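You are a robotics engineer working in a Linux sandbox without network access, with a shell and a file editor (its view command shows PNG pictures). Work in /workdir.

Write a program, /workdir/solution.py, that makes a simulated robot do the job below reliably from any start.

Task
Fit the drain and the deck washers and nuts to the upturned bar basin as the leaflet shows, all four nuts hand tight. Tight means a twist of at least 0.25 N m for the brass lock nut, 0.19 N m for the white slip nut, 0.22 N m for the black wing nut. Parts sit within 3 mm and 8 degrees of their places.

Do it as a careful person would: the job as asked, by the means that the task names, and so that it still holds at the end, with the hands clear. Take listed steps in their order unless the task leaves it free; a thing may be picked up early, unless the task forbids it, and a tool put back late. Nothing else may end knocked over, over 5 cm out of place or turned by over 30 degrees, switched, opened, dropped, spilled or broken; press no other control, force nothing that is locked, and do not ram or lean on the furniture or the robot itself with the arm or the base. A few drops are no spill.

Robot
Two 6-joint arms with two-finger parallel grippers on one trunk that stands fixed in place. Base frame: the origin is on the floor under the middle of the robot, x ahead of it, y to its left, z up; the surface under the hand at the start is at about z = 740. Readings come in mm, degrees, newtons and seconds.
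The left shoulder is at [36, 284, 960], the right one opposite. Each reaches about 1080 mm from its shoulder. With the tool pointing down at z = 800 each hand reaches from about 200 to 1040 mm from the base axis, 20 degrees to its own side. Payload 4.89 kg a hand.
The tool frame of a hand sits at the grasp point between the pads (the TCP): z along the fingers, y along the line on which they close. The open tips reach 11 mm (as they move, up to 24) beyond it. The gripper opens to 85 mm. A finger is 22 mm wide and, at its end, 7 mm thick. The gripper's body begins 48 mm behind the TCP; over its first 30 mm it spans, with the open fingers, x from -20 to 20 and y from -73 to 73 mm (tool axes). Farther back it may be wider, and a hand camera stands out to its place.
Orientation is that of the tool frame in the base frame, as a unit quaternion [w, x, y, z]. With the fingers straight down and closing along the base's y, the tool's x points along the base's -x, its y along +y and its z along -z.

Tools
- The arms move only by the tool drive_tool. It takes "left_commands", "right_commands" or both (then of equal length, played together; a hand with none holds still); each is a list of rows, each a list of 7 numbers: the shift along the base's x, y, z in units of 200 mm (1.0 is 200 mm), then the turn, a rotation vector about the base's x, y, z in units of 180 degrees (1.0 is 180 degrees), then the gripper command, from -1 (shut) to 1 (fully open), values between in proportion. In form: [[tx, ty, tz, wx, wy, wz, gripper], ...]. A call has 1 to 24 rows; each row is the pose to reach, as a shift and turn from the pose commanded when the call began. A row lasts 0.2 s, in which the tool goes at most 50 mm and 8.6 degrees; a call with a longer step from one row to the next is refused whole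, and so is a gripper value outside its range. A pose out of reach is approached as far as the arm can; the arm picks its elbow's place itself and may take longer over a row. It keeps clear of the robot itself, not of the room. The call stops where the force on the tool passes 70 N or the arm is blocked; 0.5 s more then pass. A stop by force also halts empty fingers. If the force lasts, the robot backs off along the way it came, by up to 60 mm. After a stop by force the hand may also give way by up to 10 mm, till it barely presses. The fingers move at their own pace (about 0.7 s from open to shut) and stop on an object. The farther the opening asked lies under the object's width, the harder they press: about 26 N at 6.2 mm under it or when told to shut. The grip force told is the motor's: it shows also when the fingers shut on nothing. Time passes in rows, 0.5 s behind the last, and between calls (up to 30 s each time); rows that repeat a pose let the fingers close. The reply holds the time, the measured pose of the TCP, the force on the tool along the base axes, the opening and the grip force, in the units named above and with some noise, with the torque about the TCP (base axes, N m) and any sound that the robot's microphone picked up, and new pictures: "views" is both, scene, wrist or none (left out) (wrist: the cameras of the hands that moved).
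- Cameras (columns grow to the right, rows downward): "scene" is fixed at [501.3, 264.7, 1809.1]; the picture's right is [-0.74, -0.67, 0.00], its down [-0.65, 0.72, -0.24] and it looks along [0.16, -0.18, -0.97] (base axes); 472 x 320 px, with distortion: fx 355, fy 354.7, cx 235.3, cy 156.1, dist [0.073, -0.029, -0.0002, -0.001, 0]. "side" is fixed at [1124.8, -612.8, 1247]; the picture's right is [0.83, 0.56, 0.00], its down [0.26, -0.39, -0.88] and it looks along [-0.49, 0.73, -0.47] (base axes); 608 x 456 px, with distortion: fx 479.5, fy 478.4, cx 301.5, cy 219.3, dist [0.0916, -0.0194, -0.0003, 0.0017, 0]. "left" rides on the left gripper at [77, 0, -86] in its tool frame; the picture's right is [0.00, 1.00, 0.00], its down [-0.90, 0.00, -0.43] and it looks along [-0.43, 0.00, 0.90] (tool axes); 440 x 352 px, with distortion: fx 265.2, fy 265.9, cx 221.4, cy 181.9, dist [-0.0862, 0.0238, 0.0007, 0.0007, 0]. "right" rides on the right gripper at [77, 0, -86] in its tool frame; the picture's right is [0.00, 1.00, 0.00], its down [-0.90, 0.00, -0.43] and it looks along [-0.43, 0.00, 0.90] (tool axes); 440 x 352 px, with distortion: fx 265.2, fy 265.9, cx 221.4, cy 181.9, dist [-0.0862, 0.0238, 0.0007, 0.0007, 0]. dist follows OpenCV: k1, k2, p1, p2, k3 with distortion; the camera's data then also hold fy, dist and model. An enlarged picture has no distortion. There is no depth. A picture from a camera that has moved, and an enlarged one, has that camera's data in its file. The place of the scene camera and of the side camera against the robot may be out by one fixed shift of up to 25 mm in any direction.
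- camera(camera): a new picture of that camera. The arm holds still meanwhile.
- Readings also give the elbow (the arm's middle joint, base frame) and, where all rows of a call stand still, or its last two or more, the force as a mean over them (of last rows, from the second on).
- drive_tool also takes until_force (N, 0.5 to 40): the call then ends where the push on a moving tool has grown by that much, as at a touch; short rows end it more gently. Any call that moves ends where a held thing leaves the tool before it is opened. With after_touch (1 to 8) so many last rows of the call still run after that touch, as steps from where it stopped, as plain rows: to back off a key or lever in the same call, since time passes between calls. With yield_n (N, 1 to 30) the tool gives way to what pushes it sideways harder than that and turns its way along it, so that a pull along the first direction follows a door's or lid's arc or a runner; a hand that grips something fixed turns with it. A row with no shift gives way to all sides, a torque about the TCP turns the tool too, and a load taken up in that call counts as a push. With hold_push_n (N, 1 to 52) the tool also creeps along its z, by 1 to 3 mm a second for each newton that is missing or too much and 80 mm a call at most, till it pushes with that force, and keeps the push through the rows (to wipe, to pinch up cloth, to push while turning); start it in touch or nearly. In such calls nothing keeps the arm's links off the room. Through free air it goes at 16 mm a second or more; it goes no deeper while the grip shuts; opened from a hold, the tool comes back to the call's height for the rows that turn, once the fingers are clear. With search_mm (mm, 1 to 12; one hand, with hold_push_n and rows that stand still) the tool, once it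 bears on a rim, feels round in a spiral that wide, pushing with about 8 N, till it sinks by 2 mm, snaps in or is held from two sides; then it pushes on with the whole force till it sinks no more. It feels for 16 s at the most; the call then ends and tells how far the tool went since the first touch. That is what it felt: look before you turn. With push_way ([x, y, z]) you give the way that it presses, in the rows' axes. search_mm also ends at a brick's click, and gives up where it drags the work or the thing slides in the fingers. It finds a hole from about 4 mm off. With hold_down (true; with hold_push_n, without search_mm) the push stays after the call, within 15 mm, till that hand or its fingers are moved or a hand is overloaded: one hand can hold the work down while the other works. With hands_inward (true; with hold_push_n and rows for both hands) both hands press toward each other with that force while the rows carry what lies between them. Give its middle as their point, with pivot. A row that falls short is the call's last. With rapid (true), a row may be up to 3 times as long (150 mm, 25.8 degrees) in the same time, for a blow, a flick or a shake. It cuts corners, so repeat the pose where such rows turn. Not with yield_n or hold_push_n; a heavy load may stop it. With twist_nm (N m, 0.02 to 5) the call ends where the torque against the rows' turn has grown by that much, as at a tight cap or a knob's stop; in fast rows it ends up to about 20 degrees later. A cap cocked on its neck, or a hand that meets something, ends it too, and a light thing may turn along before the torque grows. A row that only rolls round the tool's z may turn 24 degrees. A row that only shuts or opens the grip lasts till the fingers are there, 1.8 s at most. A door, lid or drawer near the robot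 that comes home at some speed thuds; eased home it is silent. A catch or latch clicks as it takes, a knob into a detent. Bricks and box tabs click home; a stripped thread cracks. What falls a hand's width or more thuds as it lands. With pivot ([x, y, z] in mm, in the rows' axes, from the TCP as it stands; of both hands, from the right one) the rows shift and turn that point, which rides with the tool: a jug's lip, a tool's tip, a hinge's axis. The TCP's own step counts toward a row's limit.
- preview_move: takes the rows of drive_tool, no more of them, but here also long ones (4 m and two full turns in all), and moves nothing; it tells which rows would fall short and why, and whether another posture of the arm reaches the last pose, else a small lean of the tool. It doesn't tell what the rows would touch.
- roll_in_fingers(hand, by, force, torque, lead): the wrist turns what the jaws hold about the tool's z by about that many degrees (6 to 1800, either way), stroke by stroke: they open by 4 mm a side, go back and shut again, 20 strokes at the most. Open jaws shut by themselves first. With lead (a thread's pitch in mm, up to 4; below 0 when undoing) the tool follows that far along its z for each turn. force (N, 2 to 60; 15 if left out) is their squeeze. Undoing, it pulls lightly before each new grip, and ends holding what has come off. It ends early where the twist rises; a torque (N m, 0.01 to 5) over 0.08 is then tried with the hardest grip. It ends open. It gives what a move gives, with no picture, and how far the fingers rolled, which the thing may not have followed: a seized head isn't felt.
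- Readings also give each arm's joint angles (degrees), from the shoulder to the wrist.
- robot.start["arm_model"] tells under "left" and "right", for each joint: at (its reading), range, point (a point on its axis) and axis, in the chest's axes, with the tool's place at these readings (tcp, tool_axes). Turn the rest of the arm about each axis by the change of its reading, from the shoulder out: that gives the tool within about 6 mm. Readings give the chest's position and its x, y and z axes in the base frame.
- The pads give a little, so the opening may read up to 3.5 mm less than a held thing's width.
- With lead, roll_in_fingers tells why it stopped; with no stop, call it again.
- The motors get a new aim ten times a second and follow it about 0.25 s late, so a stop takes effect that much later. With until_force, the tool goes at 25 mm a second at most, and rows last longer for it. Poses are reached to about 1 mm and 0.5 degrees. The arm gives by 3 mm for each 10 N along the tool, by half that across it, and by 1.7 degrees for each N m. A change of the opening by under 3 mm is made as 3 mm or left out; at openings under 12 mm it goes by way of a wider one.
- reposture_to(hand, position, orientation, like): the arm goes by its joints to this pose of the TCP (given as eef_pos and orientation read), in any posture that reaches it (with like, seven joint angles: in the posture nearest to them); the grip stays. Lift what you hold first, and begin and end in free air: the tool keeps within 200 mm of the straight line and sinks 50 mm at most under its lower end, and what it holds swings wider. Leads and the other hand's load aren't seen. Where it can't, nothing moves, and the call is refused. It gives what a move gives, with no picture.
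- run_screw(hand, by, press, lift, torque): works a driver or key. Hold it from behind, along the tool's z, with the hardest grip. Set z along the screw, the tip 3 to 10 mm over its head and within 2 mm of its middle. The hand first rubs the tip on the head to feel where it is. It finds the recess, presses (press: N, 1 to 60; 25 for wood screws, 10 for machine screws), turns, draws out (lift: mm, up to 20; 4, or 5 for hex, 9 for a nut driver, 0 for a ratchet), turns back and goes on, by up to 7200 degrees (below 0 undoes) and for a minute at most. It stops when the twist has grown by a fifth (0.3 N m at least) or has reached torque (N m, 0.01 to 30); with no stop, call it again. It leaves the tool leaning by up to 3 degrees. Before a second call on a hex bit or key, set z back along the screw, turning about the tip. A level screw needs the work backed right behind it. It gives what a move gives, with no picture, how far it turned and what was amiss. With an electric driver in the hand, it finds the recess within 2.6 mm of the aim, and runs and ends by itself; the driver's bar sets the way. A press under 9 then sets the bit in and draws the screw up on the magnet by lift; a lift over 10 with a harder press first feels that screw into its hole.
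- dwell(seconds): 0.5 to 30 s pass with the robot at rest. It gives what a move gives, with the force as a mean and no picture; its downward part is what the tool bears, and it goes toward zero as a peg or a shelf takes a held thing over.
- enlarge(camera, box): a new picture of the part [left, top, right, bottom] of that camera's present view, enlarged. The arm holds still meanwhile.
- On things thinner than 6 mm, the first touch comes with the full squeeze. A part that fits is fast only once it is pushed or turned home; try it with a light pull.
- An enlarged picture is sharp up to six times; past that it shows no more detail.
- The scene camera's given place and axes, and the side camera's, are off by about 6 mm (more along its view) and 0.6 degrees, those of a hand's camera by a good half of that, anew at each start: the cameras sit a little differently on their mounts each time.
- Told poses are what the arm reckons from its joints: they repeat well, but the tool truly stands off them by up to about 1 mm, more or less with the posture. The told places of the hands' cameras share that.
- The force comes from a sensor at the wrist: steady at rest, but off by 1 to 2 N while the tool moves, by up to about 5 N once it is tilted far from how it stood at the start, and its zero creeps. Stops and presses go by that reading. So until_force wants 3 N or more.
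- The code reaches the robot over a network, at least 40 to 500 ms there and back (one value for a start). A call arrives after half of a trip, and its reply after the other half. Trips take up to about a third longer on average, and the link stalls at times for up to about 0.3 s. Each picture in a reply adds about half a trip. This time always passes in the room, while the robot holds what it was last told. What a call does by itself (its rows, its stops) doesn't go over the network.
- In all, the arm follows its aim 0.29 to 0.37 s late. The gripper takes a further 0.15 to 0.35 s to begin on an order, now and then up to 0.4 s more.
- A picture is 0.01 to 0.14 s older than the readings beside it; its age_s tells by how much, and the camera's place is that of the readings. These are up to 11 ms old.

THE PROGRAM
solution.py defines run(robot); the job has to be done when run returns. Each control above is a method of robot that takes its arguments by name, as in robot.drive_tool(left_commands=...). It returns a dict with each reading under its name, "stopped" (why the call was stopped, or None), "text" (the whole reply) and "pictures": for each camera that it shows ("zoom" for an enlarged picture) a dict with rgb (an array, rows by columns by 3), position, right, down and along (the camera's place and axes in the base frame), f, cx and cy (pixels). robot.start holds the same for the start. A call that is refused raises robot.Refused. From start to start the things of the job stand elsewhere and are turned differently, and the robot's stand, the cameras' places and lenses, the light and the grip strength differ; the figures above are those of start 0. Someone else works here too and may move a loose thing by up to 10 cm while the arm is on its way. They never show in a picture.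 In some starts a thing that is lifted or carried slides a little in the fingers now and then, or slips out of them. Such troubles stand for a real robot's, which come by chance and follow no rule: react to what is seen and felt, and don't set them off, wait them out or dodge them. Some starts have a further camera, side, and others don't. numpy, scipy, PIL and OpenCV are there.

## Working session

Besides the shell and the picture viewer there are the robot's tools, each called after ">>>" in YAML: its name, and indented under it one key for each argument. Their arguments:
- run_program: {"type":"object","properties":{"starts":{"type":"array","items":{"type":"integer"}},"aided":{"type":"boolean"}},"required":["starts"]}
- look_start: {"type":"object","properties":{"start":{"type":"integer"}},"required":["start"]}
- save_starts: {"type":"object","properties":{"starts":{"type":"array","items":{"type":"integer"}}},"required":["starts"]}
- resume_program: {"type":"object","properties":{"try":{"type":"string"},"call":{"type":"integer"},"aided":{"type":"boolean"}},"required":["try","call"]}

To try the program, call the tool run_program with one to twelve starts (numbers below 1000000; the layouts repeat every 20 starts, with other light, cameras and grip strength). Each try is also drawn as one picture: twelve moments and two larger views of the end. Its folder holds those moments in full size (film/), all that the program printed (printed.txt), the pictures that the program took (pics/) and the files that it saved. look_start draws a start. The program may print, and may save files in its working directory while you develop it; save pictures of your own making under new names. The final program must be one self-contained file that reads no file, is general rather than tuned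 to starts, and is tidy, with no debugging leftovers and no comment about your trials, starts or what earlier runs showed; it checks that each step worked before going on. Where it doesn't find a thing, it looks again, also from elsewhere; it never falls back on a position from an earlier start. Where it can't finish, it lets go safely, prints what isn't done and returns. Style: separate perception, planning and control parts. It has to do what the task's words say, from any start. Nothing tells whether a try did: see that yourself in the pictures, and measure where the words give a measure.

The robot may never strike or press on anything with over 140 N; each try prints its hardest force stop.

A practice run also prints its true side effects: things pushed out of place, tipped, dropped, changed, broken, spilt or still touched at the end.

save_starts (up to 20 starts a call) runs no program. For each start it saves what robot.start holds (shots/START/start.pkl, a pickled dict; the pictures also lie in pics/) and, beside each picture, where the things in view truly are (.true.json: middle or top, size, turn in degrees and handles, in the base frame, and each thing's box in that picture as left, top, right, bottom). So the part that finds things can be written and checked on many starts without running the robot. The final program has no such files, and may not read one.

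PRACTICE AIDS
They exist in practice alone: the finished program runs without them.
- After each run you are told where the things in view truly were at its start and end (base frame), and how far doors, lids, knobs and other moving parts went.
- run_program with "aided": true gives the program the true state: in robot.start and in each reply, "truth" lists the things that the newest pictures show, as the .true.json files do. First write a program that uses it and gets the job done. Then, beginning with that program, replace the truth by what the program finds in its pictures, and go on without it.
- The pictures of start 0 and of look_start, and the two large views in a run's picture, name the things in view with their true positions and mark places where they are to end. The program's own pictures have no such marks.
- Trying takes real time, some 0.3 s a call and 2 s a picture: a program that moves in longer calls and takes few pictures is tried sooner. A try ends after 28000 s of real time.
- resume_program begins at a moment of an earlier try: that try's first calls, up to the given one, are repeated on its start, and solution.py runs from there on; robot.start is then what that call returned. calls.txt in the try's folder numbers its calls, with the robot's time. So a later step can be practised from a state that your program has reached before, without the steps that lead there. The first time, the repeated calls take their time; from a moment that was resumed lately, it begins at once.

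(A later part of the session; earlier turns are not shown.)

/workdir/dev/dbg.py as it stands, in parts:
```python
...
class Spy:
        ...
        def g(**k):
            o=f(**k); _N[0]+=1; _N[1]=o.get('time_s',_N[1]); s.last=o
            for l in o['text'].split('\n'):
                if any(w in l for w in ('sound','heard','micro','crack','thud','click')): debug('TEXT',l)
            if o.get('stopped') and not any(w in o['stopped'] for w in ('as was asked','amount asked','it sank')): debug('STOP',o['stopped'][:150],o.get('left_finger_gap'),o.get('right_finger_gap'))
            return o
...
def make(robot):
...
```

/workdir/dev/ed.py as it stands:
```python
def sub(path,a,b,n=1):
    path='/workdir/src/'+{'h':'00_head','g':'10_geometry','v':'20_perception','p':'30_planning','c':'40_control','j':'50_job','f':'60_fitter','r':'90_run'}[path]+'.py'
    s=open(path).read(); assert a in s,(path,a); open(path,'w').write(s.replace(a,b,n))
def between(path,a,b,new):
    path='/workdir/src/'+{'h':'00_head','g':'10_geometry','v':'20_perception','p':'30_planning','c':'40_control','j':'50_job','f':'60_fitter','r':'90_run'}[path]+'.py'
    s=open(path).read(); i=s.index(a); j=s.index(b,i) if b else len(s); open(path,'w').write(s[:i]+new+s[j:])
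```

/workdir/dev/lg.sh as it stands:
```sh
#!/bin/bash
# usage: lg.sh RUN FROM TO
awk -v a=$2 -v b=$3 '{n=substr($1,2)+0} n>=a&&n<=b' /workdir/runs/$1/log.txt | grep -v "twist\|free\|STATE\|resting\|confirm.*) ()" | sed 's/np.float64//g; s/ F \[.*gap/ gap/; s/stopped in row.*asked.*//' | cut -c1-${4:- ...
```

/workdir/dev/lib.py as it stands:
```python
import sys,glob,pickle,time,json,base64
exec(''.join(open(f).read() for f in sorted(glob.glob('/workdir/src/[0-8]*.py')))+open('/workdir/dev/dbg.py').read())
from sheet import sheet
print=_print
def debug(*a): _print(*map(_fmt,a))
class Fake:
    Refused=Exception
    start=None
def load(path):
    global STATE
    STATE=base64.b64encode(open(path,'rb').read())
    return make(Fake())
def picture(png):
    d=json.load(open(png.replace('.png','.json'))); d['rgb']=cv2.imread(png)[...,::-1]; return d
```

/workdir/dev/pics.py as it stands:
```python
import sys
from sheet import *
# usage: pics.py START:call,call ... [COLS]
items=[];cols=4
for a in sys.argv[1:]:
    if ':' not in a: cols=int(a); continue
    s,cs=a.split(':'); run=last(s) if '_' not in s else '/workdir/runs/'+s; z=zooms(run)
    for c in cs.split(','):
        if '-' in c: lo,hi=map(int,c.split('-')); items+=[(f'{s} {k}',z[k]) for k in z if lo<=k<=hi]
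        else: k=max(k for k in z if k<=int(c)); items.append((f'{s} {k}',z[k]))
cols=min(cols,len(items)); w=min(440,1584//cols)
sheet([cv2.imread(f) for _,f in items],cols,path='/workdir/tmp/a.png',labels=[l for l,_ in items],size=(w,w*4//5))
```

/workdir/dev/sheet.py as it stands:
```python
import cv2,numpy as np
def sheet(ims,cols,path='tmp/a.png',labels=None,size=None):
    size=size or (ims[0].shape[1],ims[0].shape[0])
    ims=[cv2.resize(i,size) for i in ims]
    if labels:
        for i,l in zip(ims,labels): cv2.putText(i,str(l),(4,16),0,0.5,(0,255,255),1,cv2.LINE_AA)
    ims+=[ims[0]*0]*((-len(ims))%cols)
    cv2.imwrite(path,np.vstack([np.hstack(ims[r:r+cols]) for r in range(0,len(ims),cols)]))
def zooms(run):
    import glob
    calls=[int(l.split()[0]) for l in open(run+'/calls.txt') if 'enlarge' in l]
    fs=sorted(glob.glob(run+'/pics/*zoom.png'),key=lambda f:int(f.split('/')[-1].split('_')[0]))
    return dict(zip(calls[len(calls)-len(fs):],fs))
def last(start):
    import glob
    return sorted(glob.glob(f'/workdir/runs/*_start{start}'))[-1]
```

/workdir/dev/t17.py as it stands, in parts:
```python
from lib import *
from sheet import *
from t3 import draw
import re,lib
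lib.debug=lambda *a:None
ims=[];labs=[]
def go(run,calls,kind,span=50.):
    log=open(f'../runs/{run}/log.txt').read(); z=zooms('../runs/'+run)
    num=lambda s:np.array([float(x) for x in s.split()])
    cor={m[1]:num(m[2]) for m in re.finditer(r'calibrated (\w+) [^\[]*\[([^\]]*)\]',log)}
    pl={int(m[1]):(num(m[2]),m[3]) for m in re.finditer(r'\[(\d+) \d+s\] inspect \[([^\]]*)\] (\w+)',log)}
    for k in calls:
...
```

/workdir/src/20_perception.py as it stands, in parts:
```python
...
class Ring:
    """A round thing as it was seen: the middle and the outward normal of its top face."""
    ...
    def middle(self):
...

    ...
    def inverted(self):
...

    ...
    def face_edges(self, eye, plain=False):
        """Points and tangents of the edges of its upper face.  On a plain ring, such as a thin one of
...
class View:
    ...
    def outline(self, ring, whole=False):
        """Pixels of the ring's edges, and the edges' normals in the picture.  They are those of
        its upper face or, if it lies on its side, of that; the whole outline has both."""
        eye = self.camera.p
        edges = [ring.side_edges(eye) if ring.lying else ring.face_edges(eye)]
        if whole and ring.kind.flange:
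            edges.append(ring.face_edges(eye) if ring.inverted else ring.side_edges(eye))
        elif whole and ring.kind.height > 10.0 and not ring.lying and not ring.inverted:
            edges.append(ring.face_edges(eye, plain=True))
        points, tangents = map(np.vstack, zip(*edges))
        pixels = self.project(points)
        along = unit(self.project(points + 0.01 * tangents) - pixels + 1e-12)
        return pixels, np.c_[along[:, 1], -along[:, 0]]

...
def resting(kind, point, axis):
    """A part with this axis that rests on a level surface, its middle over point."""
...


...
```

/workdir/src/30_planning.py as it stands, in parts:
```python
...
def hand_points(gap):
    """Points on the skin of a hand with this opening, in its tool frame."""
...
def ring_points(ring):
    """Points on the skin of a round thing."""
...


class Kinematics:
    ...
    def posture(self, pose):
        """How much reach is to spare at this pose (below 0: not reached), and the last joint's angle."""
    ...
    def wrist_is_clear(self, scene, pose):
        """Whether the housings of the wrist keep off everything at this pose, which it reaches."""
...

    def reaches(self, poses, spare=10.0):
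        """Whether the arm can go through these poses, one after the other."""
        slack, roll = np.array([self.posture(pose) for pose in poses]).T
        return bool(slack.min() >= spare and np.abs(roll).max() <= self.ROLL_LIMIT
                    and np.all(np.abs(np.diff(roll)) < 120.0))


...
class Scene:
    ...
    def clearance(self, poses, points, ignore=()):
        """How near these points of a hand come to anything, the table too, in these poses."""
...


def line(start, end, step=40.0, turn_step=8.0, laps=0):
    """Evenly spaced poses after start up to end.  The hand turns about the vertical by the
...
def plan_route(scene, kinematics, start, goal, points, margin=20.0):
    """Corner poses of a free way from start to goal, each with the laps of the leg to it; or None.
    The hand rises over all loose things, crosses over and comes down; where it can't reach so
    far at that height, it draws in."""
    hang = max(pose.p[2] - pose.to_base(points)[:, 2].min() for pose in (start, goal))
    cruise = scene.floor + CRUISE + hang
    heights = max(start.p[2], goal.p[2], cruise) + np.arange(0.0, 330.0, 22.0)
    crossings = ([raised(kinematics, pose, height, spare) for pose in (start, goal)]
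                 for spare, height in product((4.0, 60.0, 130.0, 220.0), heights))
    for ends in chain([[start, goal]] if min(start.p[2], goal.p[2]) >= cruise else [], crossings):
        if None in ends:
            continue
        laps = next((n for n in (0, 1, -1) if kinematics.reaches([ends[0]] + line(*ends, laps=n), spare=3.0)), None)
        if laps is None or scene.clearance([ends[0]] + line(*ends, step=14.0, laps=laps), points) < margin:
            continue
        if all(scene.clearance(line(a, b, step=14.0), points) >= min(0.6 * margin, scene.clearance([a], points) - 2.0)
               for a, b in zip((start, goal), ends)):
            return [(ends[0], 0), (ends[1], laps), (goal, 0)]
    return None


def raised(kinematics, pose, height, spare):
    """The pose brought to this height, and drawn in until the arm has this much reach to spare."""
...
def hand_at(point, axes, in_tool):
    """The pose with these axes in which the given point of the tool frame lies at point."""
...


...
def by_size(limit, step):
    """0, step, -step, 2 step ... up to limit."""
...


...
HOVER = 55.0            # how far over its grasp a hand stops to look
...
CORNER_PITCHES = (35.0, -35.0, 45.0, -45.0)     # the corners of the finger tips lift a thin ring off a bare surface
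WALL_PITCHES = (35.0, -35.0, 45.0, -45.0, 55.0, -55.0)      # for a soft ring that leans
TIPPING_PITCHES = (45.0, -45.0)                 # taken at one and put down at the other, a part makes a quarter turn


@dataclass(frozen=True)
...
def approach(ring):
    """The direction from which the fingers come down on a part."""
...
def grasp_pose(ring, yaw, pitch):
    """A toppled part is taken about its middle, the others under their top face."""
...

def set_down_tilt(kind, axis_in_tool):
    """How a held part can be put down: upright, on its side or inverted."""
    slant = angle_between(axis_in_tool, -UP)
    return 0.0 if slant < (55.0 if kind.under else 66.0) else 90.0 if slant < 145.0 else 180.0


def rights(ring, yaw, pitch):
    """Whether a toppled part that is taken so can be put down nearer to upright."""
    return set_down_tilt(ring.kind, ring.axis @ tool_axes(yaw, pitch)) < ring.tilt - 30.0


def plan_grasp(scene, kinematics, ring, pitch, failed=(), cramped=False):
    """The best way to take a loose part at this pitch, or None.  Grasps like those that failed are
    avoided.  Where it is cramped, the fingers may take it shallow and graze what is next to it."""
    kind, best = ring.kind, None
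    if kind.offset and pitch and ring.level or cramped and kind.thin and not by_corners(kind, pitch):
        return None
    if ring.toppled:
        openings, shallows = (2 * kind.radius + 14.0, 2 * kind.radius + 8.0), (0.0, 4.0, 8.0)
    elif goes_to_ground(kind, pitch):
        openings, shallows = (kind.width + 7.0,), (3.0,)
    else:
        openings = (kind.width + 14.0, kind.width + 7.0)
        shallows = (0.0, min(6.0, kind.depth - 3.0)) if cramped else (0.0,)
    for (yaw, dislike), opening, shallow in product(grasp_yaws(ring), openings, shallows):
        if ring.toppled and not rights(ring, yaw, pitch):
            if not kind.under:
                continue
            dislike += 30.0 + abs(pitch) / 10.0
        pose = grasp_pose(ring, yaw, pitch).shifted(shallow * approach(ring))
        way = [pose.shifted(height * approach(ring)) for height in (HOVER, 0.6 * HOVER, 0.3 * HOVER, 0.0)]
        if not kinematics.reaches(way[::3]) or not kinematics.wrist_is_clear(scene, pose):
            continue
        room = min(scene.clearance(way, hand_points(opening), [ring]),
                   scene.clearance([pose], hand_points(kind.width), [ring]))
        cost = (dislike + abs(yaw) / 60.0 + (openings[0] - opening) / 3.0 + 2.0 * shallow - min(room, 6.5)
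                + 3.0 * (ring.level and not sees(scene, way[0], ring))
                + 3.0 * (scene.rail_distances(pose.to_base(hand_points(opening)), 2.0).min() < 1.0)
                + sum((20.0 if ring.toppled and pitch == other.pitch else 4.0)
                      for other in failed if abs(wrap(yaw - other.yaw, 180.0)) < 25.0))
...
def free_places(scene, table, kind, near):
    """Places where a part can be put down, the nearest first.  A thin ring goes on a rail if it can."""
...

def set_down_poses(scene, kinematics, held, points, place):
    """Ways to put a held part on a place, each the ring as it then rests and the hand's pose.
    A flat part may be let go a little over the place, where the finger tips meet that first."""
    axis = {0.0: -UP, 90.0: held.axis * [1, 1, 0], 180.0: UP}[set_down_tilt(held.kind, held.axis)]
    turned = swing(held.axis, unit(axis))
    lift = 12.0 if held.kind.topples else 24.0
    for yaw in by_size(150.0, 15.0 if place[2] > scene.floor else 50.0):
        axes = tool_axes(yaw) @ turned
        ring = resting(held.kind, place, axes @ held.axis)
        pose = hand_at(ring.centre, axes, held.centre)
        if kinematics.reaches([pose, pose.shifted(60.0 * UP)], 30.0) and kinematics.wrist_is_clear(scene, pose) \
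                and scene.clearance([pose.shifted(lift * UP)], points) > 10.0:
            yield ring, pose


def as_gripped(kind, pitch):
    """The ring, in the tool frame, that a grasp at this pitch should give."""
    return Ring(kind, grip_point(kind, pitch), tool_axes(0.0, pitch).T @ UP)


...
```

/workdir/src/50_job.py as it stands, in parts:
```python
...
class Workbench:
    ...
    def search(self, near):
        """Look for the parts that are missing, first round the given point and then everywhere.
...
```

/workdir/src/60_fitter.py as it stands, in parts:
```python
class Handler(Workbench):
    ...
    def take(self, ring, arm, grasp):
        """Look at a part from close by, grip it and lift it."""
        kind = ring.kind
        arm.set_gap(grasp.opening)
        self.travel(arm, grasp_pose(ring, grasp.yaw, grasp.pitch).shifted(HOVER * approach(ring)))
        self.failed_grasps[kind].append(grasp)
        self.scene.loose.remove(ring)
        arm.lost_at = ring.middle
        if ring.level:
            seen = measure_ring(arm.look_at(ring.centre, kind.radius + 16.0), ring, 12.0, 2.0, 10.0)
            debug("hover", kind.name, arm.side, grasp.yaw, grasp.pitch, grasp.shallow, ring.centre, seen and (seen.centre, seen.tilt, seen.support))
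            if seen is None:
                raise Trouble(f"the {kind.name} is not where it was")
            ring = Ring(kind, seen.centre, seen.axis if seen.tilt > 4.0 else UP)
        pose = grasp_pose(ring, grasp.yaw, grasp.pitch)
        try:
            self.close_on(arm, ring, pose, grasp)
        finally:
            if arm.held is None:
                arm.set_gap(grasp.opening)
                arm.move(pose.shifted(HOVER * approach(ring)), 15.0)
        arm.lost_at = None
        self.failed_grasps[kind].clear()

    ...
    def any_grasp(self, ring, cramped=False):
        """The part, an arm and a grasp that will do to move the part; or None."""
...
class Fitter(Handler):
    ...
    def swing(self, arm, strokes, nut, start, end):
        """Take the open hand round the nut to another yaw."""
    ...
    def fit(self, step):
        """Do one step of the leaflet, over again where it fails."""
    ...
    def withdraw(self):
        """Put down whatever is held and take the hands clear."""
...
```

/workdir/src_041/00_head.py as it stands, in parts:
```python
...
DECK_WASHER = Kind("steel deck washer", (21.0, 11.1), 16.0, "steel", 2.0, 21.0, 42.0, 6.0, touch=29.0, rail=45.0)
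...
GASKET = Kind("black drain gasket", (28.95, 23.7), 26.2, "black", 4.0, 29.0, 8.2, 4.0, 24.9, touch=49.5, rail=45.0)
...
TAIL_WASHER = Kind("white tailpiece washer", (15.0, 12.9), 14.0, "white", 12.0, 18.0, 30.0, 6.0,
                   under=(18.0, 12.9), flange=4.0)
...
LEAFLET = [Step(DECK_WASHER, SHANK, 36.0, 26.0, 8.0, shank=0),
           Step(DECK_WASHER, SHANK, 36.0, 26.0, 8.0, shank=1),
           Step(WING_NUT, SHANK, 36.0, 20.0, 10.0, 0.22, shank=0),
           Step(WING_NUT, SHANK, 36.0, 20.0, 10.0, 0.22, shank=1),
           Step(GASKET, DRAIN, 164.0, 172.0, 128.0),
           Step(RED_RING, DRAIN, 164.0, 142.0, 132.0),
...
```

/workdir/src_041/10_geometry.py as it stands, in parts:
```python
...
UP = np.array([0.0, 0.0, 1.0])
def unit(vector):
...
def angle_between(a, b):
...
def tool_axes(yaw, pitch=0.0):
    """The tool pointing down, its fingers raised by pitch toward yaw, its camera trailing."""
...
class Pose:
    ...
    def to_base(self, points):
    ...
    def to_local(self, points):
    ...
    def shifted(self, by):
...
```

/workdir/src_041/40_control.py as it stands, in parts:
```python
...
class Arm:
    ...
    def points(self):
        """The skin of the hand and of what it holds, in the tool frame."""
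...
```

```bash
cd /workdir/dev; ./lg.sh 042_start511 868 1030 | grep -v "round post" | cut -c1-230 | head -40; echo; ./lg.sh 042_start506 648 705 | grep -v "round post" | cut -c1-230 | head -24
```

```text
[868 1953s] PRINT Trying again: test slip white tailpiece washer [12.6 12.1 21.4].
[870 1967s] on post ([  0.2  -0.2 -11.3], 0.70, 0.64)
[872 1970s] inspect [848.1  83.9 868. ] left
[875 1981s] inspect [848.1  83.9 868. ] left
[879 1990s] confirm ((white slip nut, 0.94), (chrome tailpiece, 0.49)) ((white slip nut, [1000.   170.7  770.1], 54.29, 0.75), (white slip nut, [979.  193.3 751.9], 3.35,
[880 1990s] confirm ((chrome tailpiece, 0.59), (white slip nut, 0.43)) ((white slip nut, [899.   81.9 786.7], 0.78, 0.59))
[882 2005s] inspect [865.7 109.  868. ] left
[885 2015s] inspect [865.7 109.  868. ] left
[888 2022s] confirm ((chrome tailpiece, 0.60), (white slip nut, 0.45)) ((white slip nut, [898.9  82.1 786.7], 0.50, 0.60))
[891 2029s] confirm ((white slip nut, 0.93), (chrome tailpiece, 0.49)) ((white slip nut, [1004.5  212.3  751.4], 3.31, 0.98))
[892 2029s] confirm ((chrome tailpiece, 0.60), (white slip nut, 0.52)) ((white slip nut, [924.3 100.9 786.8], 1.12, 0.68))
[895 2041s] confirm ((white slip nut, 0.89), (chrome tailpiece, 0.49)) ((white slip nut, [988.9 152.4 776.4], 58.31, 0.65), (white slip nut, [974.2 152.6 742.8], 3.18, 1.
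[896 2041s] confirm ((chrome tailpiece, 0.54), (white slip nut, 0.53)) ((white slip nut, [893.5  41.3 778.9], 0.19, 0.56))
[898 2057s] inspect [896.7 158.8 868. ] left
[901 2063s] confirm ((white slip nut, 0.93), (chrome tailpiece, 0.50)) ((white slip nut, [981.3 145.1 797.5], 54.86, 0.76), (white slip nut, [980.3 158.5 751. ], 3.30, 1.
[906 2106s] inspect [902.2 158.1 868. ] left
[906 2106s] aside white tailpiece washer [901.9 157.8 871.7] 178.36 -154.78 left Grasp(yaw=(0.0), pitch=0.0, opening=50.0, shallow=8.0, cost=(42.940682220604))
[911 2127s] down False 0.4 p [902.1 158.  887.2] yaw 0.00 gap 50.00 
[917 2145s] put [680. 400. 746.] 180 1.2 p [680.2 399.4 764.8] yaw -0.11 gap 35.50 
[923 2152s] confirm ((white tailpiece washer, 0.61)) ((white tailpiece washer, [678.9 400.4 744.1], 179.58, 0.94))
[925 2169s] inspect [678.9 400.4 740. ] left
[925 2169s] aside white tailpiece washer [680.  400.  748.2] 179.80 66.29 left Grasp(yaw=(0.0), pitch=45.0, opening=50.0, shallow=4.0, cost=(5.799996472024873))
[931 2198s] down True 4.1 p [669.1 400.2 762.8] yaw 0.11 gap 50.50 
[937 2214s] put [650. 400. 758.] 90 -0.2 p [666.  400.1 768.8] yaw -0.19 gap 35.20 
[943 2222s] confirm ((white tailpiece washer, 0.62)) ((white tailpiece washer, [611.4 409.6 740.4], 178.47, 0.93))
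[945 2222s] confirm ((white tailpiece washer, 0.62)) ((white tailpiece washer, [611.2 409.6 742. ], 178.23, 0.97))
[947 2254s] inspect [650. 400. 740.] left
[947 2254s] aside white tailpiece washer [611.7 409.1 748.4] 179.32 -47.01 left Grasp(yaw=(0.0), pitch=45.0, opening=50.0, shallow=4.0, cost=(5.627854548862274))
[953 2283s] down True 3.8 p [600.8 409.3 762.7] yaw -0.11 gap 50.50 
[959 2300s] put [650. 415. 758.] 90 -0.3 p [665.5 415.6 768.6] yaw 0.43 gap 35.50 
[965 2308s] confirm ((white tailpiece washer, 0.61)) ((white tailpiece washer, [621.4 415.  740.1], 179.24, 0.88))
[967 2308s] confirm ((white tailpiece washer, 0.52)) ((white tailpiece washer, [621.5 415.  740. ], 178.68, 0.90))
[969 2338s] inspect [650. 415. 740.] left
[969 2338s] aside white tailpiece washer [621.9 414.5 748.2] 179.74 -55.55 left Grasp(yaw=(0.0), pitch=45.0, opening=50.0, shallow=4.0, cost=(5.829213884813839))
[975 2366s] down True 4.1 p [610.9 414.5 762.8] yaw 0.04 gap 50.50 
[981 2382s] put [650. 415. 758.] 90 -0.6 p [666.3 415.3 768.8] yaw 0.19 gap 35.50 
[987 2390s] confirm ((white tailpiece washer, 0.62)) ((white tailpiece washer, [616.8 427.3 740.3], 178.79, 0.89))
[989 2390s] confirm ((white tailpiece washer, 0.62)) ((white tailpiece washer, [616.7 427.4 740.4], 178.63, 0.89))
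[991 2418s] inspect [650. 415. 740.] left
[991 2418s] aside white tailpiece washer [616.9 426.8 748.2] 179.35 -30.99 left Grasp(yaw=(0.0), pitch=45.0, opening=50.0, shallow=4.0, cost=(5.843570143114448))

[648 1465s] PRINT Trying again: test slip red friction ring [ -0.4 -43.9  12.6].
[651 1491s] inspect [714.4 -65.1 868. ] right
[653 1494s] inspect [714.4 -65.1 868. ] right
[657 1503s] confirm ((white slip nut, 0.74), (chrome tailpiece, 0.56)) ((white slip nut, [766.9 -30.7 774.9], 0.30, 0.60))
[658 1503s] confirm ((red friction ring, 0.98)) ((red friction ring, [ 715.1 -130.2  867.1], 3.46, 1.00))
[658 1503s] aside red friction ring [ 714.  -130.3  869. ] 0.00 0.00 right Grasp(yaw=(40.0), pitch=35.0, opening=65.0, shallow=3.0, cost=(5.069009225214965))
[661 1528s] hover red friction ring right 40.00 35.00 3.00 [ 714.  -130.3  870. ] ([ 715.2 -130.1  867.6], 3.61, 0.94)
[664 1534s] down True 1.5 p [ 714.7 -131.1  887.9] yaw 39.99 gap 65.10 
[667 1538s] PRINT Trying again: the fingers missed the red friction ring.
[669 1559s] inspect [714.4 -65.1 868. ] right
[671 1562s] inspect [714.4 -65.1 868. ] right
[675 1572s] confirm ((white slip nut, 0.76), (chrome tailpiece, 0.56)) ((white slip nut, [765.8 -29.7 774.4], 0.53, 0.59))
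[676 1572s] confirm ((red friction ring, 0.98)) ((red friction ring, [ 717.2 -133.   866.7], 3.62, 1.00))
[676 1572s] aside red friction ring [ 716. -133.  869.] 0.00 0.00 right Grasp(yaw=(-60.0), pitch=35.0, opening=65.0, shallow=3.0, cost=(5.402342558548298))
[679 1597s] hover red friction ring right -60.00 35.00 3.00 [ 716. -133.  870.] ([ 717.2 -133.   867.5], 3.77, 0.94)
[682 1603s] down True 0.5 p [ 716.7 -131.6  886.9] yaw -60.02 gap 65.10 
[683 1605s] STOP stopped in row 1 (right hand): the held thing left the tool; the commanded pose is now the measured one 66.70 49.20
[685 1608s] PRINT Trying again: the fingers missed the red friction ring.
[687 1629s] inspect [714.4 -65.1 868. ] right
[689 1633s] inspect [714.4 -65.1 868. ] right
[693 1642s] confirm ((white slip nut, 0.78), (chrome tailpiece, 0.56)) ((white slip nut, [766.8 -28.3 774.5], 0.53, 0.58))
[694 1642s] confirm ((red friction ring, 0.96)) ((red friction ring, [ 715.2 -136.1  866.5], 3.68, 1.00))
[694 1642s] aside red friction ring [ 713.9 -136.1  869. ] 0.00 0.00 right Grasp(yaw=(0.0), pitch=35.0, opening=65.0, shallow=3.0, cost=(4.402342558548298))
[697 1666s] hover red friction ring right 0.00 35.00 3.00 [ 713.9 -136.1  870. ] ([ 715.1 -136.2  867.4], 3.71, 1.00)
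```

```bash
cd /workdir/dev; python3 - <<'EOF'
from ed import *
sub('v','''        elif whole and ring.kind.height > 10.0 and not ring.lying and not ring.inverted:
            edges.append(ring.face_edges(eye, plain=True))
''','''        elif whole and ring.kind.height > 10.0:
            edges.append(edges[0] if ring.lying or ring.inverted else ring.face_edges(eye, plain=True))
''')
between('p','def set_down_tilt(','def plan_grasp(','''def set_down_tilt(kind, axis_in_tool):
    """The tilt at which a held part can be let go: upright, on its side or inverted.  A squat part
    need only be leant toward upright.  For that, the hand can lean farther where its camera rises."""
    slant = angle_between(axis_in_tool, -UP)
    tilt = max(0.0, slant - 48.0)
    if axis_in_tool[0] < -0.5:
        tilt = min(tilt, max(FALLS_UPRIGHT - 5.0, slant - 78.0))
    if tilt < FALLS_UPRIGHT and not kind.topples:
        return tilt
    return 0.0 if slant < 55.0 else 90.0 if slant < 145.0 else 180.0


def release_tilt(ring, yaw, pitch):
    return set_down_tilt(ring.kind, ring.axis @ tool_axes(yaw, pitch))


def rights(ring, yaw, pitch):
    """Whether a toppled part that is taken so can be put down nearer to upright."""
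    return release_tilt(ring, yaw, pitch) < max(FALLS_UPRIGHT, ring.tilt - 30.0)


''')
sub('p','''TIPPING_PITCHES = (45.0, -45.0) ''','''TIPPING_PITCHES = (45.0, -45.0) ''')
sub('p','''makes a quarter turn
''','''makes a quarter turn
FALLS_UPRIGHT = 62.0                            # let go at less than this tilt, a squat part falls on its foot
''')
sub('p','''WALL_PITCHES = (35.0, -35.0, 45.0, -45.0, 55.0, -55.0)      # for a soft ring that leans''','''WALL_PITCHES = CORNER_PITCHES + (55.0, -55.0)   # for a soft ring that leans''')
sub('p','''        if ring.toppled and not rights(ring, yaw, pitch):
            if not kind.under:
                continue
            dislike += 30.0 + abs(pitch) / 10.0
''','''        if ring.toppled and not rights(ring, yaw, pitch):
            if not kind.under:
                continue
            dislike += 45.0 + abs(pitch) / 10.0
        elif ring.toppled:
            dislike += release_tilt(ring, yaw, pitch) / 6.0
''')
between('p','def set_down_poses(','def as_gripped(','''def set_down_poses(scene, kinematics, held, points, place):
    """Ways to put a held part on a place, each the ring as it then rests and the hand's pose.
    A squat part may be let go a little over the place, where the hand comes near to that first."""
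    tilt = set_down_tilt(held.kind, held.axis)
    sideways = unit(held.axis * [1, 1, 0]) if tilt % 180.0 else 0.0
    turned = swing(held.axis, np.sin(np.radians(tilt)) * sideways - np.cos(np.radians(tilt)) * UP)
    lift = 12.0 if held.kind.topples else 24.0
    for yaw in by_size(150.0, 15.0 if place[2] > scene.floor else 50.0):
        axes = tool_axes(yaw) @ turned
        ring = resting(held.kind, place, axes @ held.axis)
        pose = hand_at(ring.centre, axes, held.centre)
        body = pose.to_base(points[points[:, 2] < -60.0])
        pose = pose.shifted(max(0.0, scene.floor + 12.0 - body[:, 2].min()) * UP)
        if kinematics.reaches([pose, pose.shifted(60.0 * UP)], 30.0) and kinematics.wrist_is_clear(scene, pose) \\
                and scene.clearance([pose.shifted(lift * UP)], points) > 10.0:
            yield ring if tilt > FALLS_UPRIGHT else resting(held.kind, place, UP), pose


''')
sub('f','seen.axis if seen.tilt > 4.0 else UP','seen.axis if seen.tilt > 2.2 else UP')
EOF
grep -h "hover" ../runs/03[3-9]_*/log.txt | python3 -c "
import sys,re,numpy as np
d={}
for l in sys.stdin:
    m=re.search(r'hover ([a-z ]+) (left|right).*\(\[([^\]]*)\], ([\d.]+), ([\d.]+)',l)
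    if m: d.setdefault(m[1],[]).append(float(m[4]))
for k,v in d.items(): print(k,len(v),np.sort(v)[-7:])"
cat > t19.py <<'EOF'
from lib import *
import lib
print('cam rise check', (tool_axes(0,45)@np.array([77,0,-86]))[2], UP@tool_axes(0,45), -UP@tool_axes(0,-45))
def setdown(j,arm,ring,g):
    pose=grasp_pose(ring,g.yaw,g.pitch).shifted(g.shallow*approach(ring)); held=Ring(ring.kind,pose.to_local(ring.centre),ring.axis@pose.R)
    pts=np.vstack([hand_points(ring.kind.width),ring_points(held)])
    ways=(w for pl in free_places(j.scene,j.table,ring.kind,pose.p) for w in set_down_poses(j.scene,arm.kinematics,held,pts,pl))
    r,p=next(ways,(None,None))
    print('  release',set_down_tilt(ring.kind,held.axis),r and (r.centre,r.tilt,p.p,p.yaw,angle_between(p.R[:,2],-UP),'lowest part',ring_points(Ring(held.kind,p.to_base(held.centre),p.R@held.axis))[:,2].min()))
    up=pose.shifted(35*UP)
    if r: print('  route',plan_route(j.scene,arm.kinematics,up,p.shifted(40*UP),pts) is not None)
    print('  route to hover',plan_route(j.scene,arm.kinematics,arm.aim,grasp_pose(ring,g.yaw,g.pitch).shifted(HOVER*approach(ring)),hand_points(g.opening)) is not None)
for path,kind in (('../runs/042_start514/state_trouble561.pkl',GASKET),('../runs/040_start511/state_trouble114.pkl',DECK_WASHER),('../runs/042_start511/state_trouble1009.pkl',TAIL_WASHER)):
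    j=load(path); rs=[r for r in j.scene.loose if r.kind is kind and not r.level]
    if not rs: print('none',[(r.kind.name,r.centre,r.tilt) for r in j.scene.loose]); continue
    ring=rs[0]
    if kind is TAIL_WASHER: ring=resting(kind,np.r_[ring.middle[:2],740],-UP+[0.01,0,0]); j.scene.loose.remove(rs[0]); j.scene.loose.append(ring)
    c=j.any_grasp(ring); print(kind.name,ring.middle,ring.tilt,c and (c[1].side,c[2]))
    if c: setdown(j,c[1],ring,c[2])
EOF
python3 t19.py
```

```text
steel deck washer 75 [0.34 0.37 0.39 0.53 0.55 0.55 1.06]
black wing nut 52 [0.37 0.39 0.39 0.43 0.44 0.45 5.21]
black drain gasket 21 [1.5  1.5  1.52 1.68 1.71 1.73 1.9 ]
red friction ring 21 [0.43 0.44 0.48 0.54 0.61 1.41 2.  ]
brass lock nut 16 [0.25 0.3  0.45 0.49 0.5  0.56 0.71]
white tailpiece washer 15 [0.2  0.24 0.29 0.32 0.33 0.39 1.03]
chrome tailpiece 13 [0.13 0.13 0.14 0.15 0.18 0.27 0.34]
white slip nut 12 [0.16 0.2  0.21 0.21 0.22 0.28 0.39]
cam rise check 6.36396103067894 [-0.7  0.  -0.7] [-0.7  0.   0.7]
black drain gasket [886.8 -60.3 889.7] 40.90089653214433 ('right', Grasp(yaw=np.float64(0.0), pitch=55.0, opening=15.2, shallow=3.0, cost=np.float64(-0.5)))
  release 7.0 (array([ 650., -380.,  744.]), 0.0, array([ 642. , -404.9,  769.4]), 0.0, 48.00000000000001, 'lowest part', np.float64(742.3704387569094))
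  route True
  route to hover False
steel deck washer [694.1 -14.3 765.7] 58.47268115188155 ('right', Grasp(yaw=-40.6989940697045, pitch=0.0, opening=56.0, shallow=0.0, cost=np.float64(-3.929029129219154)))
  release 10.472681151881538 (array([ 653.5, -180. ,  754. ]), 0.0, array([ 642.8, -180. ,  769.4]), 1.4210854715202004e-14, 48.00000000000001, 'lowest part', np.float64(754.9232124570069))
  route True
  route to hover True
white tailpiece washer [650.  430.  746.1] 179.42706130231653 ('left', Grasp(yaw=np.float64(0.0), pitch=-45.0, opening=50.0, shallow=8.0, cost=np.float64(21.90146067389817)))
  release 57.0 (array([650., 520., 752.]), 0.0, array([653.7, 541.3, 831.1]), -100.0, 77.42706130231652, 'lowest part', np.float64(813.5075117378371))
  route True
  route to hover True
```

```bash
cd /workdir/dev; python3 - <<'EOF'
from ed import *
sub('p','if axis_in_tool[0] < -0.5:','if axis_in_tool[0] > 0.5:')
sub('f','seen.tilt > 2.2','seen.tilt > 2.5')
EOF
python3 t19.py | tail -4; cat > t20.py <<'EOF'
from lib import *
j=load('../runs/042_start514/state_trouble561.pkl'); ring=[r for r in j.scene.loose if r.kind is GASKET][0]
_,arm,g=j.any_grasp(ring); goal=grasp_pose(ring,g.yaw,g.pitch).shifted(HOVER*approach(ring)); pts=hand_points(g.opening); k=arm.kinematics
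print(arm.aim.p,arm.aim.yaw,k.posture(arm.aim),goal.p,goal.yaw,k.posture(goal),goal.R[:,2],j.scene.clearance([goal],pts),j.scene.leaflet)
for h in (arm.aim.p[2],1050,1100):
    e=[raised(k,p,h,4.) for p in (arm.aim,goal)]
    if None in e: print(h,e); continue
    print(h,e[1].p,[k.reaches([e[0]]+line(*e,laps=n),3.) for n in (0,1,-1)],j.scene.clearance([e[0]]+line(*e,step=14.),pts),j.scene.clearance(line(goal,e[1],step=14.),pts),j.scene.clearance(line(arm.aim,e[0],step=14.),pts))
EOF
python3 t20.py; ./lg.sh 042_start514 555 571 | cut -c1-200
```

```text
white tailpiece washer [650.  430.  746.1] 179.42706130231653 ('left', Grasp(yaw=np.float64(10.0), pitch=45.0, opening=50.0, shallow=8.0, cost=np.float64(23.008861469993917)))
  release 57.56414694505651 (array([650., 520., 752.]), 0.0, array([663.9, 503.5, 791.7]), -49.88744144360656, 78.0, 'lowest part', np.float64(774.3235448510563))
  route True
  route to hover True
[ 832.3  -65.6 1038. ] -174.4628598365836 (np.float64(11.329944134451353), np.float64(-169.95886054871175)) [926.6 -79.8 953. ] 1.4786514203847503 (np.float64(16.86729759398338), np.float64(12.219329206946071)) [ 0.2 -0.1 -1. ] 47.369633648264745 (np.float64(1000.0), np.float64(-270.0), np.float64(140.0))
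1037.95 [ 912.6  -85.3 1038. ] [False, False, False] 102.39490080071859 55.184679350014264 106.06843466528856
1050 [ 898.7  -90.8 1050. ] [False, False, False] 114.21002776608233 54.162403044622685 117.8382111129124
1100 [ 884.7  -96.3 1100. ] [False, False, False] 163.50427985947323 54.88447371940271 119.35129006528092
[558 1354s] confirm ((black drain gasket, 0.96)) ((black drain gasket, [888.5 -60.2 886.1], 44.75, 0.89))
[560 1369s] inspect [887.1 -60.3 868. ] right
[560 1369s] aside black drain gasket [886.8 -60.3 889.7] 40.90 6.09 right Grasp(yaw=(0.0), pitch=55.0, opening=15.2, shallow=3.0, cost=(-0.5))
[568 1412s] inspect [845.4 -63.6 868. ] right
```

```bash
cd /workdir/dev; python3 - <<'EOF'
import pickle,glob
p=sorted(glob.glob('/workdir/shots/*/start.pkl'))[0]
s=pickle.load(open(p,'rb')); print(s['arm_model']['left']['range'])
EOF
cat >> t20.py <<'EOF'
e=[raised(k,p,1100,60.) for p in (arm.aim,goal)]
print(np.array([k.posture(p) for p in [e[0]]+line(*e)]).T)
EOF
python3 t20.py | tail -2; grep -n "ROLL_LIMIT" ../src/*.py; grep -c "no free way" ../runs/0[34]*/log.txt | grep -v ":0"
```

```text
[[-170.0, 170.0], [-95.0, 112.0], [0.0, 0.0], [2.0, 164.0], [-66.0, 273.0], [-170.0, 170.0], [-175.0, 175.0]]
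[[  64.7   59.5   54.1   48.6   43.1   37.8   32.8   28.4   24.6   21.5   19.4   18.1   17.9   18.6   20.3   23.    26.5   30.8   35.7   41.1   46.7   52.3   57.8   62.9]
 [-171.  -178.9  173.3  165.6  157.9  150.3  142.8  135.3  127.8  120.3  112.9  105.4   98.    90.5   82.9   75.2   67.5   59.7   51.8   43.8   35.7   27.6   19.5   11.4]]
../src/30_planning.py:50:    ROLL_LIMIT = 170.0
../src/30_planning.py:100:        return bool(slack.min() >= spare and np.abs(roll).max() <= self.ROLL_LIMIT
../runs/042_start514/log.txt:1
```

```bash
cd /workdir/dev; grep -n "def reaches" -A6 ../src/30_planning.py; python3 - <<'EOF'
from ed import *
sub('p','''    ROLL_LIMIT = 170.0

''','''
''')
sub('p','def reaches(self, poses, spare=10.0):','def reaches(self, poses, spare=10.0, roll_limit=170.0):')
sub('p','self.ROLL_LIMIT','roll_limit')
sub('p','kinematics.reaches([ends[0]] + line(*ends, laps=n), spare=3.0)), None)','kinematics.reaches([ends[0]] + line(*ends, laps=n), 3.0, 173.5)), None)')
EOF
python3 t19.py | grep route; python3 t17.py | cut -c1-100; sed -n 46,53p ../src/30_planning.py
cat > resume.py <<'EOF'
def run(robot):
    job = make(robot)
    try:
        step=LEAFLET[len(job.done)]; job.fit(step)
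        print('STEP DONE')
    except Trouble as trouble:
        print(f"Stopping: {trouble}.")
    job.withdraw()
EOF
./build.sh resume.py runs/042_start511/state_trouble1009.pkl
```

```text
97:    def reaches(self, poses, spare=10.0):
98-        """Whether the arm can go through these poses, one after the other."""
99-        slack, roll = np.array([self.posture(pose) for pose in poses]).T
100-        return bool(slack.min() >= spare and np.abs(roll).max() <= self.ROLL_LIMIT
101-                    and np.all(np.abs(np.diff(roll)) < 120.0))
102-
103-
  route True
  route to hover True
  route True
  route to hover True
  route True
  route to hover True
040_start502 695 3.4s False (array([854.7, -76.4, 889.3]), 27, 132, 0.33)
040_start502 697 3.5s False (array([857.2, -77.3, 893.8]), 41, -34, 0.26)
040_start502 703 2.0s True (array([885.2, -52.7, 890.6]), 45, 38, 0.84)
040_start502 706 2.4s True (array([886., -53., 890.]), 45, 38, 0.81)
040_start502 711 2.4s True (array([885.1, -52.7, 890.4]), 45, 38, 0.8)
040_start502 714 2.2s True (array([885.5, -53.2, 889.9]), 45, 38, 0.78)
040_start506 759 2.1s True (array([705.1, -27.9, 891.4]), 47, 104, 0.88)
040_start506 761 2.1s True (array([705. , -27.7, 891.5]), 47, 104, 0.77)
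040_start506 767 2.6s True (array([705.2, -28.1, 891.1]), 47, 104, 0.82)
040_start506 769 1.6s True (array([705.3, -27.9, 891.2]), 47, 104, 0.78)


class Kinematics:
    """Which poses an arm reaches, in the posture that it starts in."""

    def __init__(self, start, side):
        model = start["arm_model"][side]
        chest = Pose(np.array(start["chest position"], float), np.array(start["chest axes"], float).T)
resume at call 1009
```

>>> resume_program:
  try: "042_start511"
  call: 1009
  aided: false

```text
start 511: the program ran to its end; ended at 2753 s after 74 calls; force stops 0; side effects: none; picture: runs/043_start511/film.png
truly, at the start (base frame, mm): upturned bar basin middle [806.0, 82.0, 822.0], turned -87.0 degrees; black drain gasket middle [650.0, 310.0, 754.0], turned -90.0 degrees; red friction ring middle [740.0, 310.0, 753.0], turned -90.0 degrees; white tailpiece washer middle [647.0, 448.0, 746.0], turned -72.0 degrees; chrome tailpiece middle [665.0, -287.0, 790.0], turned 30.0 degrees; steel deck washer middle [653.0, -179.0, 753.0], turned -92.0 degrees; steel deck washer middle [726.0, -180.0, 753.0], turned -90.0 degrees; brass lock nut middle [751.0, 427.0, 746.0], turned 169.0 degrees; white slip nut middle [816.0, -178.0, 748.0], turned 21.0 degrees; black wing nut middle [672.0, 526.0, 758.0], turned -98.0 degrees; black wing nut middle [876.0, -337.0, 758.0], turned -131.0 degrees
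truly, at the end (base frame, mm): upturned bar basin middle [806.0, 82.0, 822.0], turned -87.0 degrees; black drain gasket middle [847.0, 84.0, 870.0], turned 152.0 degrees; red friction ring middle [848.0, 83.0, 873.0], turned -70.0 degrees; white tailpiece washer middle [848.0, 84.0, 907.0], turned -99.0 degrees; chrome tailpiece middle [665.0, -287.0, 790.0], turned 30.0 degrees; steel deck washer middle [685.0, 1.0, 749.0], turned -113.0 degrees; steel deck washer middle [678.0, 151.0, 749.0], turned -130.0 degrees; brass lock nut middle [848.0, 84.0, 880.0], turned -38.0 degrees; white slip nut middle [816.0, -178.0, 748.0], turned 21.0 degrees; black wing nut middle [677.0, 151.0, 768.0], turned 172.0 degrees; black wing nut middle [685.0, 1.0, 768.0], turned 158.0 degrees
[1054] Trying again: the white tailpiece washer is 3.6 mm off its seat.
[1055] Trying again: the white tailpiece washer is 4.0 mm off its seat.
[1075] Trying again: the white tailpiece washer is 4.6 mm off its seat.
[1076] Trying again: the white tailpiece washer is 3.9 mm off its seat.
[1078] Trying again: the white tailpiece washer is 4.0 mm off its seat.
[1079] Trying again: the white tailpiece washer is 3.9 mm off its seat.
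[1081] Trying again: the white tailpiece washer is 5.2 mm off its seat.
[1082] STEP DONE
```

```bash
cd /workdir/dev; ./lg.sh 043_start511 1009 1090 | cut -c1-200; python3 pics.py 043_start511:1054,1055,1057,1075,1076,1078,1079,1081,1082 5
```

```text
[1011 0s] confirm ((white tailpiece washer, 0.62)) ((white tailpiece washer, [621.4 427.2 741.6], 178.62, 0.94))
[1013 2499s] inspect [650. 430. 740.] left
[1013 2499s] aside white tailpiece washer [621.7 426.6 747.1] 179.68 97.43 left Grasp(yaw=(0.0), pitch=45.0, opening=50.0, shallow=8.0, cost=(20.411578251281526))
[1019 2528s] down True 5.1 p [610.8 426.5 762.7] yaw 0.11 gap 50.80 
[1025 2546s] put [650. 430. 746.] 0 -8.1 p [663.6 445.2 783.6] yaw 49.75 gap 36.00 
[1031 2556s] confirm ((white tailpiece washer, 0.72)) ((white tailpiece washer, [665.7 446.7 752. ], 0.47, 0.95))
[1032 2556s] confirm ((white tailpiece washer, 0.00)) ((white tailpiece washer, [665.5 446.7 752.3], 0.18, 0.90))
[1038 2576s] hover white tailpiece washer left 0.00 0.00 0.00 [665.6 446.7 752. ] ([666.  446.1 752.4], 0.25, 0.99)
[1041 2581s] down False 0.3 p [666.3 446.2 770.4] yaw 0.00 gap 44.80 
[1044 2584s] held ([-0.3  0.1 -0.1], 0.41, 0.96) gap 31.50
[1046 2589s] post 0.00 161.00 [848.1  83.9 901. ] ([ 0.2 -0.1  0.1], 1.00)
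[1047 2589s] held ([ 0.2  0.  -0.4], 0.45, 0.93) gap 31.50
[1050 2595s] lowered 161.76 True [-0.2  0.5  1.1]
[1054 2600s] sight white tailpiece washer ([ 1.3  0.6 -4.6], 6.71, 0.62)
[1054 2600s] SECURED white tailpiece washer 3.62
[1054 2600s] PRINT Trying again: the white tailpiece washer is 3.6 mm off its seat.
[1055 2600s] sight white tailpiece washer ([ 1.4  0.6 -5. ], 6.48, 0.60)
[1055 2600s] SECURED white tailpiece washer 4.04
[1055 2600s] PRINT Trying again: the white tailpiece washer is 4.0 mm off its seat.
[1056 2600s] on post ([0.4 0.  0.4], 0.16, 0.85)
[1059 2639s] hover white tailpiece washer left 0.00 0.00 0.00 [848.7  83.9 913.4] ([848.9  83.7 913.4], 0.30, 0.90)
[1062 2645s] down False 0.5 p [849.   83.7 931.6] yaw 0.23 gap 44.50 
[1065 2647s] held ([ 0.   0.  -0.1], 0.25, 0.93) gap 31.50
[1067 2650s] post 0.00 161.00 [848.3  83.9 901. ] ([-0.  -0.1  0.2], 1.00)
[1068 2650s] held ([ 0.1  0.  -0.1], 0.14, 0.92) gap 31.50
[1071 2655s] lowered 161.64 True [-0.1  0.3  1.3]
[1075 2660s] sight white tailpiece washer ([ 1.3  1.1 -5.6], 5.64, 0.62)
[1075 2660s] SECURED white tailpiece washer 4.61
[1075 2660s] PRINT Trying again: the white tailpiece washer is 4.6 mm off its seat.
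[1076 2660s] sight white tailpiece washer ([ 1.1  0.9 -4.9], 6.82, 0.62)
[1076 2660s] SECURED white tailpiece washer 3.87
[1076 2660s] PRINT Trying again: the white tailpiece washer is 3.9 mm off its seat.
[1077 2660s] on post ([ 1.   0.7 -4.4], 7.70, 0.65)
[1078 2660s] sight white tailpiece washer ([ 1.   0.9 -5. ], 6.05, 0.64)
[1078 2660s] SECURED white tailpiece washer 4.01
[1078 2660s] PRINT Trying again: the white tailpiece washer is 4.0 mm off its seat.
[1079 2660s] sight white tailpiece washer ([ 1.1  0.9 -4.9], 6.87, 0.66)
[1079 2660s] SECURED white tailpiece washer 3.85
[1079 2660s] PRINT Trying again: the white tailpiece washer is 3.9 mm off its seat.
[1080 2660s] on post ([ 0.9  0.7 -4.1], 8.05, 0.68)
[1081 2660s] sight white tailpiece washer ([ 1.3  1.2 -6.2], 5.20, 0.64)
[1081 2660s] SECURED white tailpiece washer 5.16
[1081 2660s] PRINT Trying again: the white tailpiece washer is 5.2 mm off its seat.
[1082 2660s] sight white tailpiece washer ([0.1 0.3 0.4], 0.17, 0.84)
[1082 2660s] SECURED white tailpiece washer 0.06
[1082 2660s] PRINT STEP DONE
```

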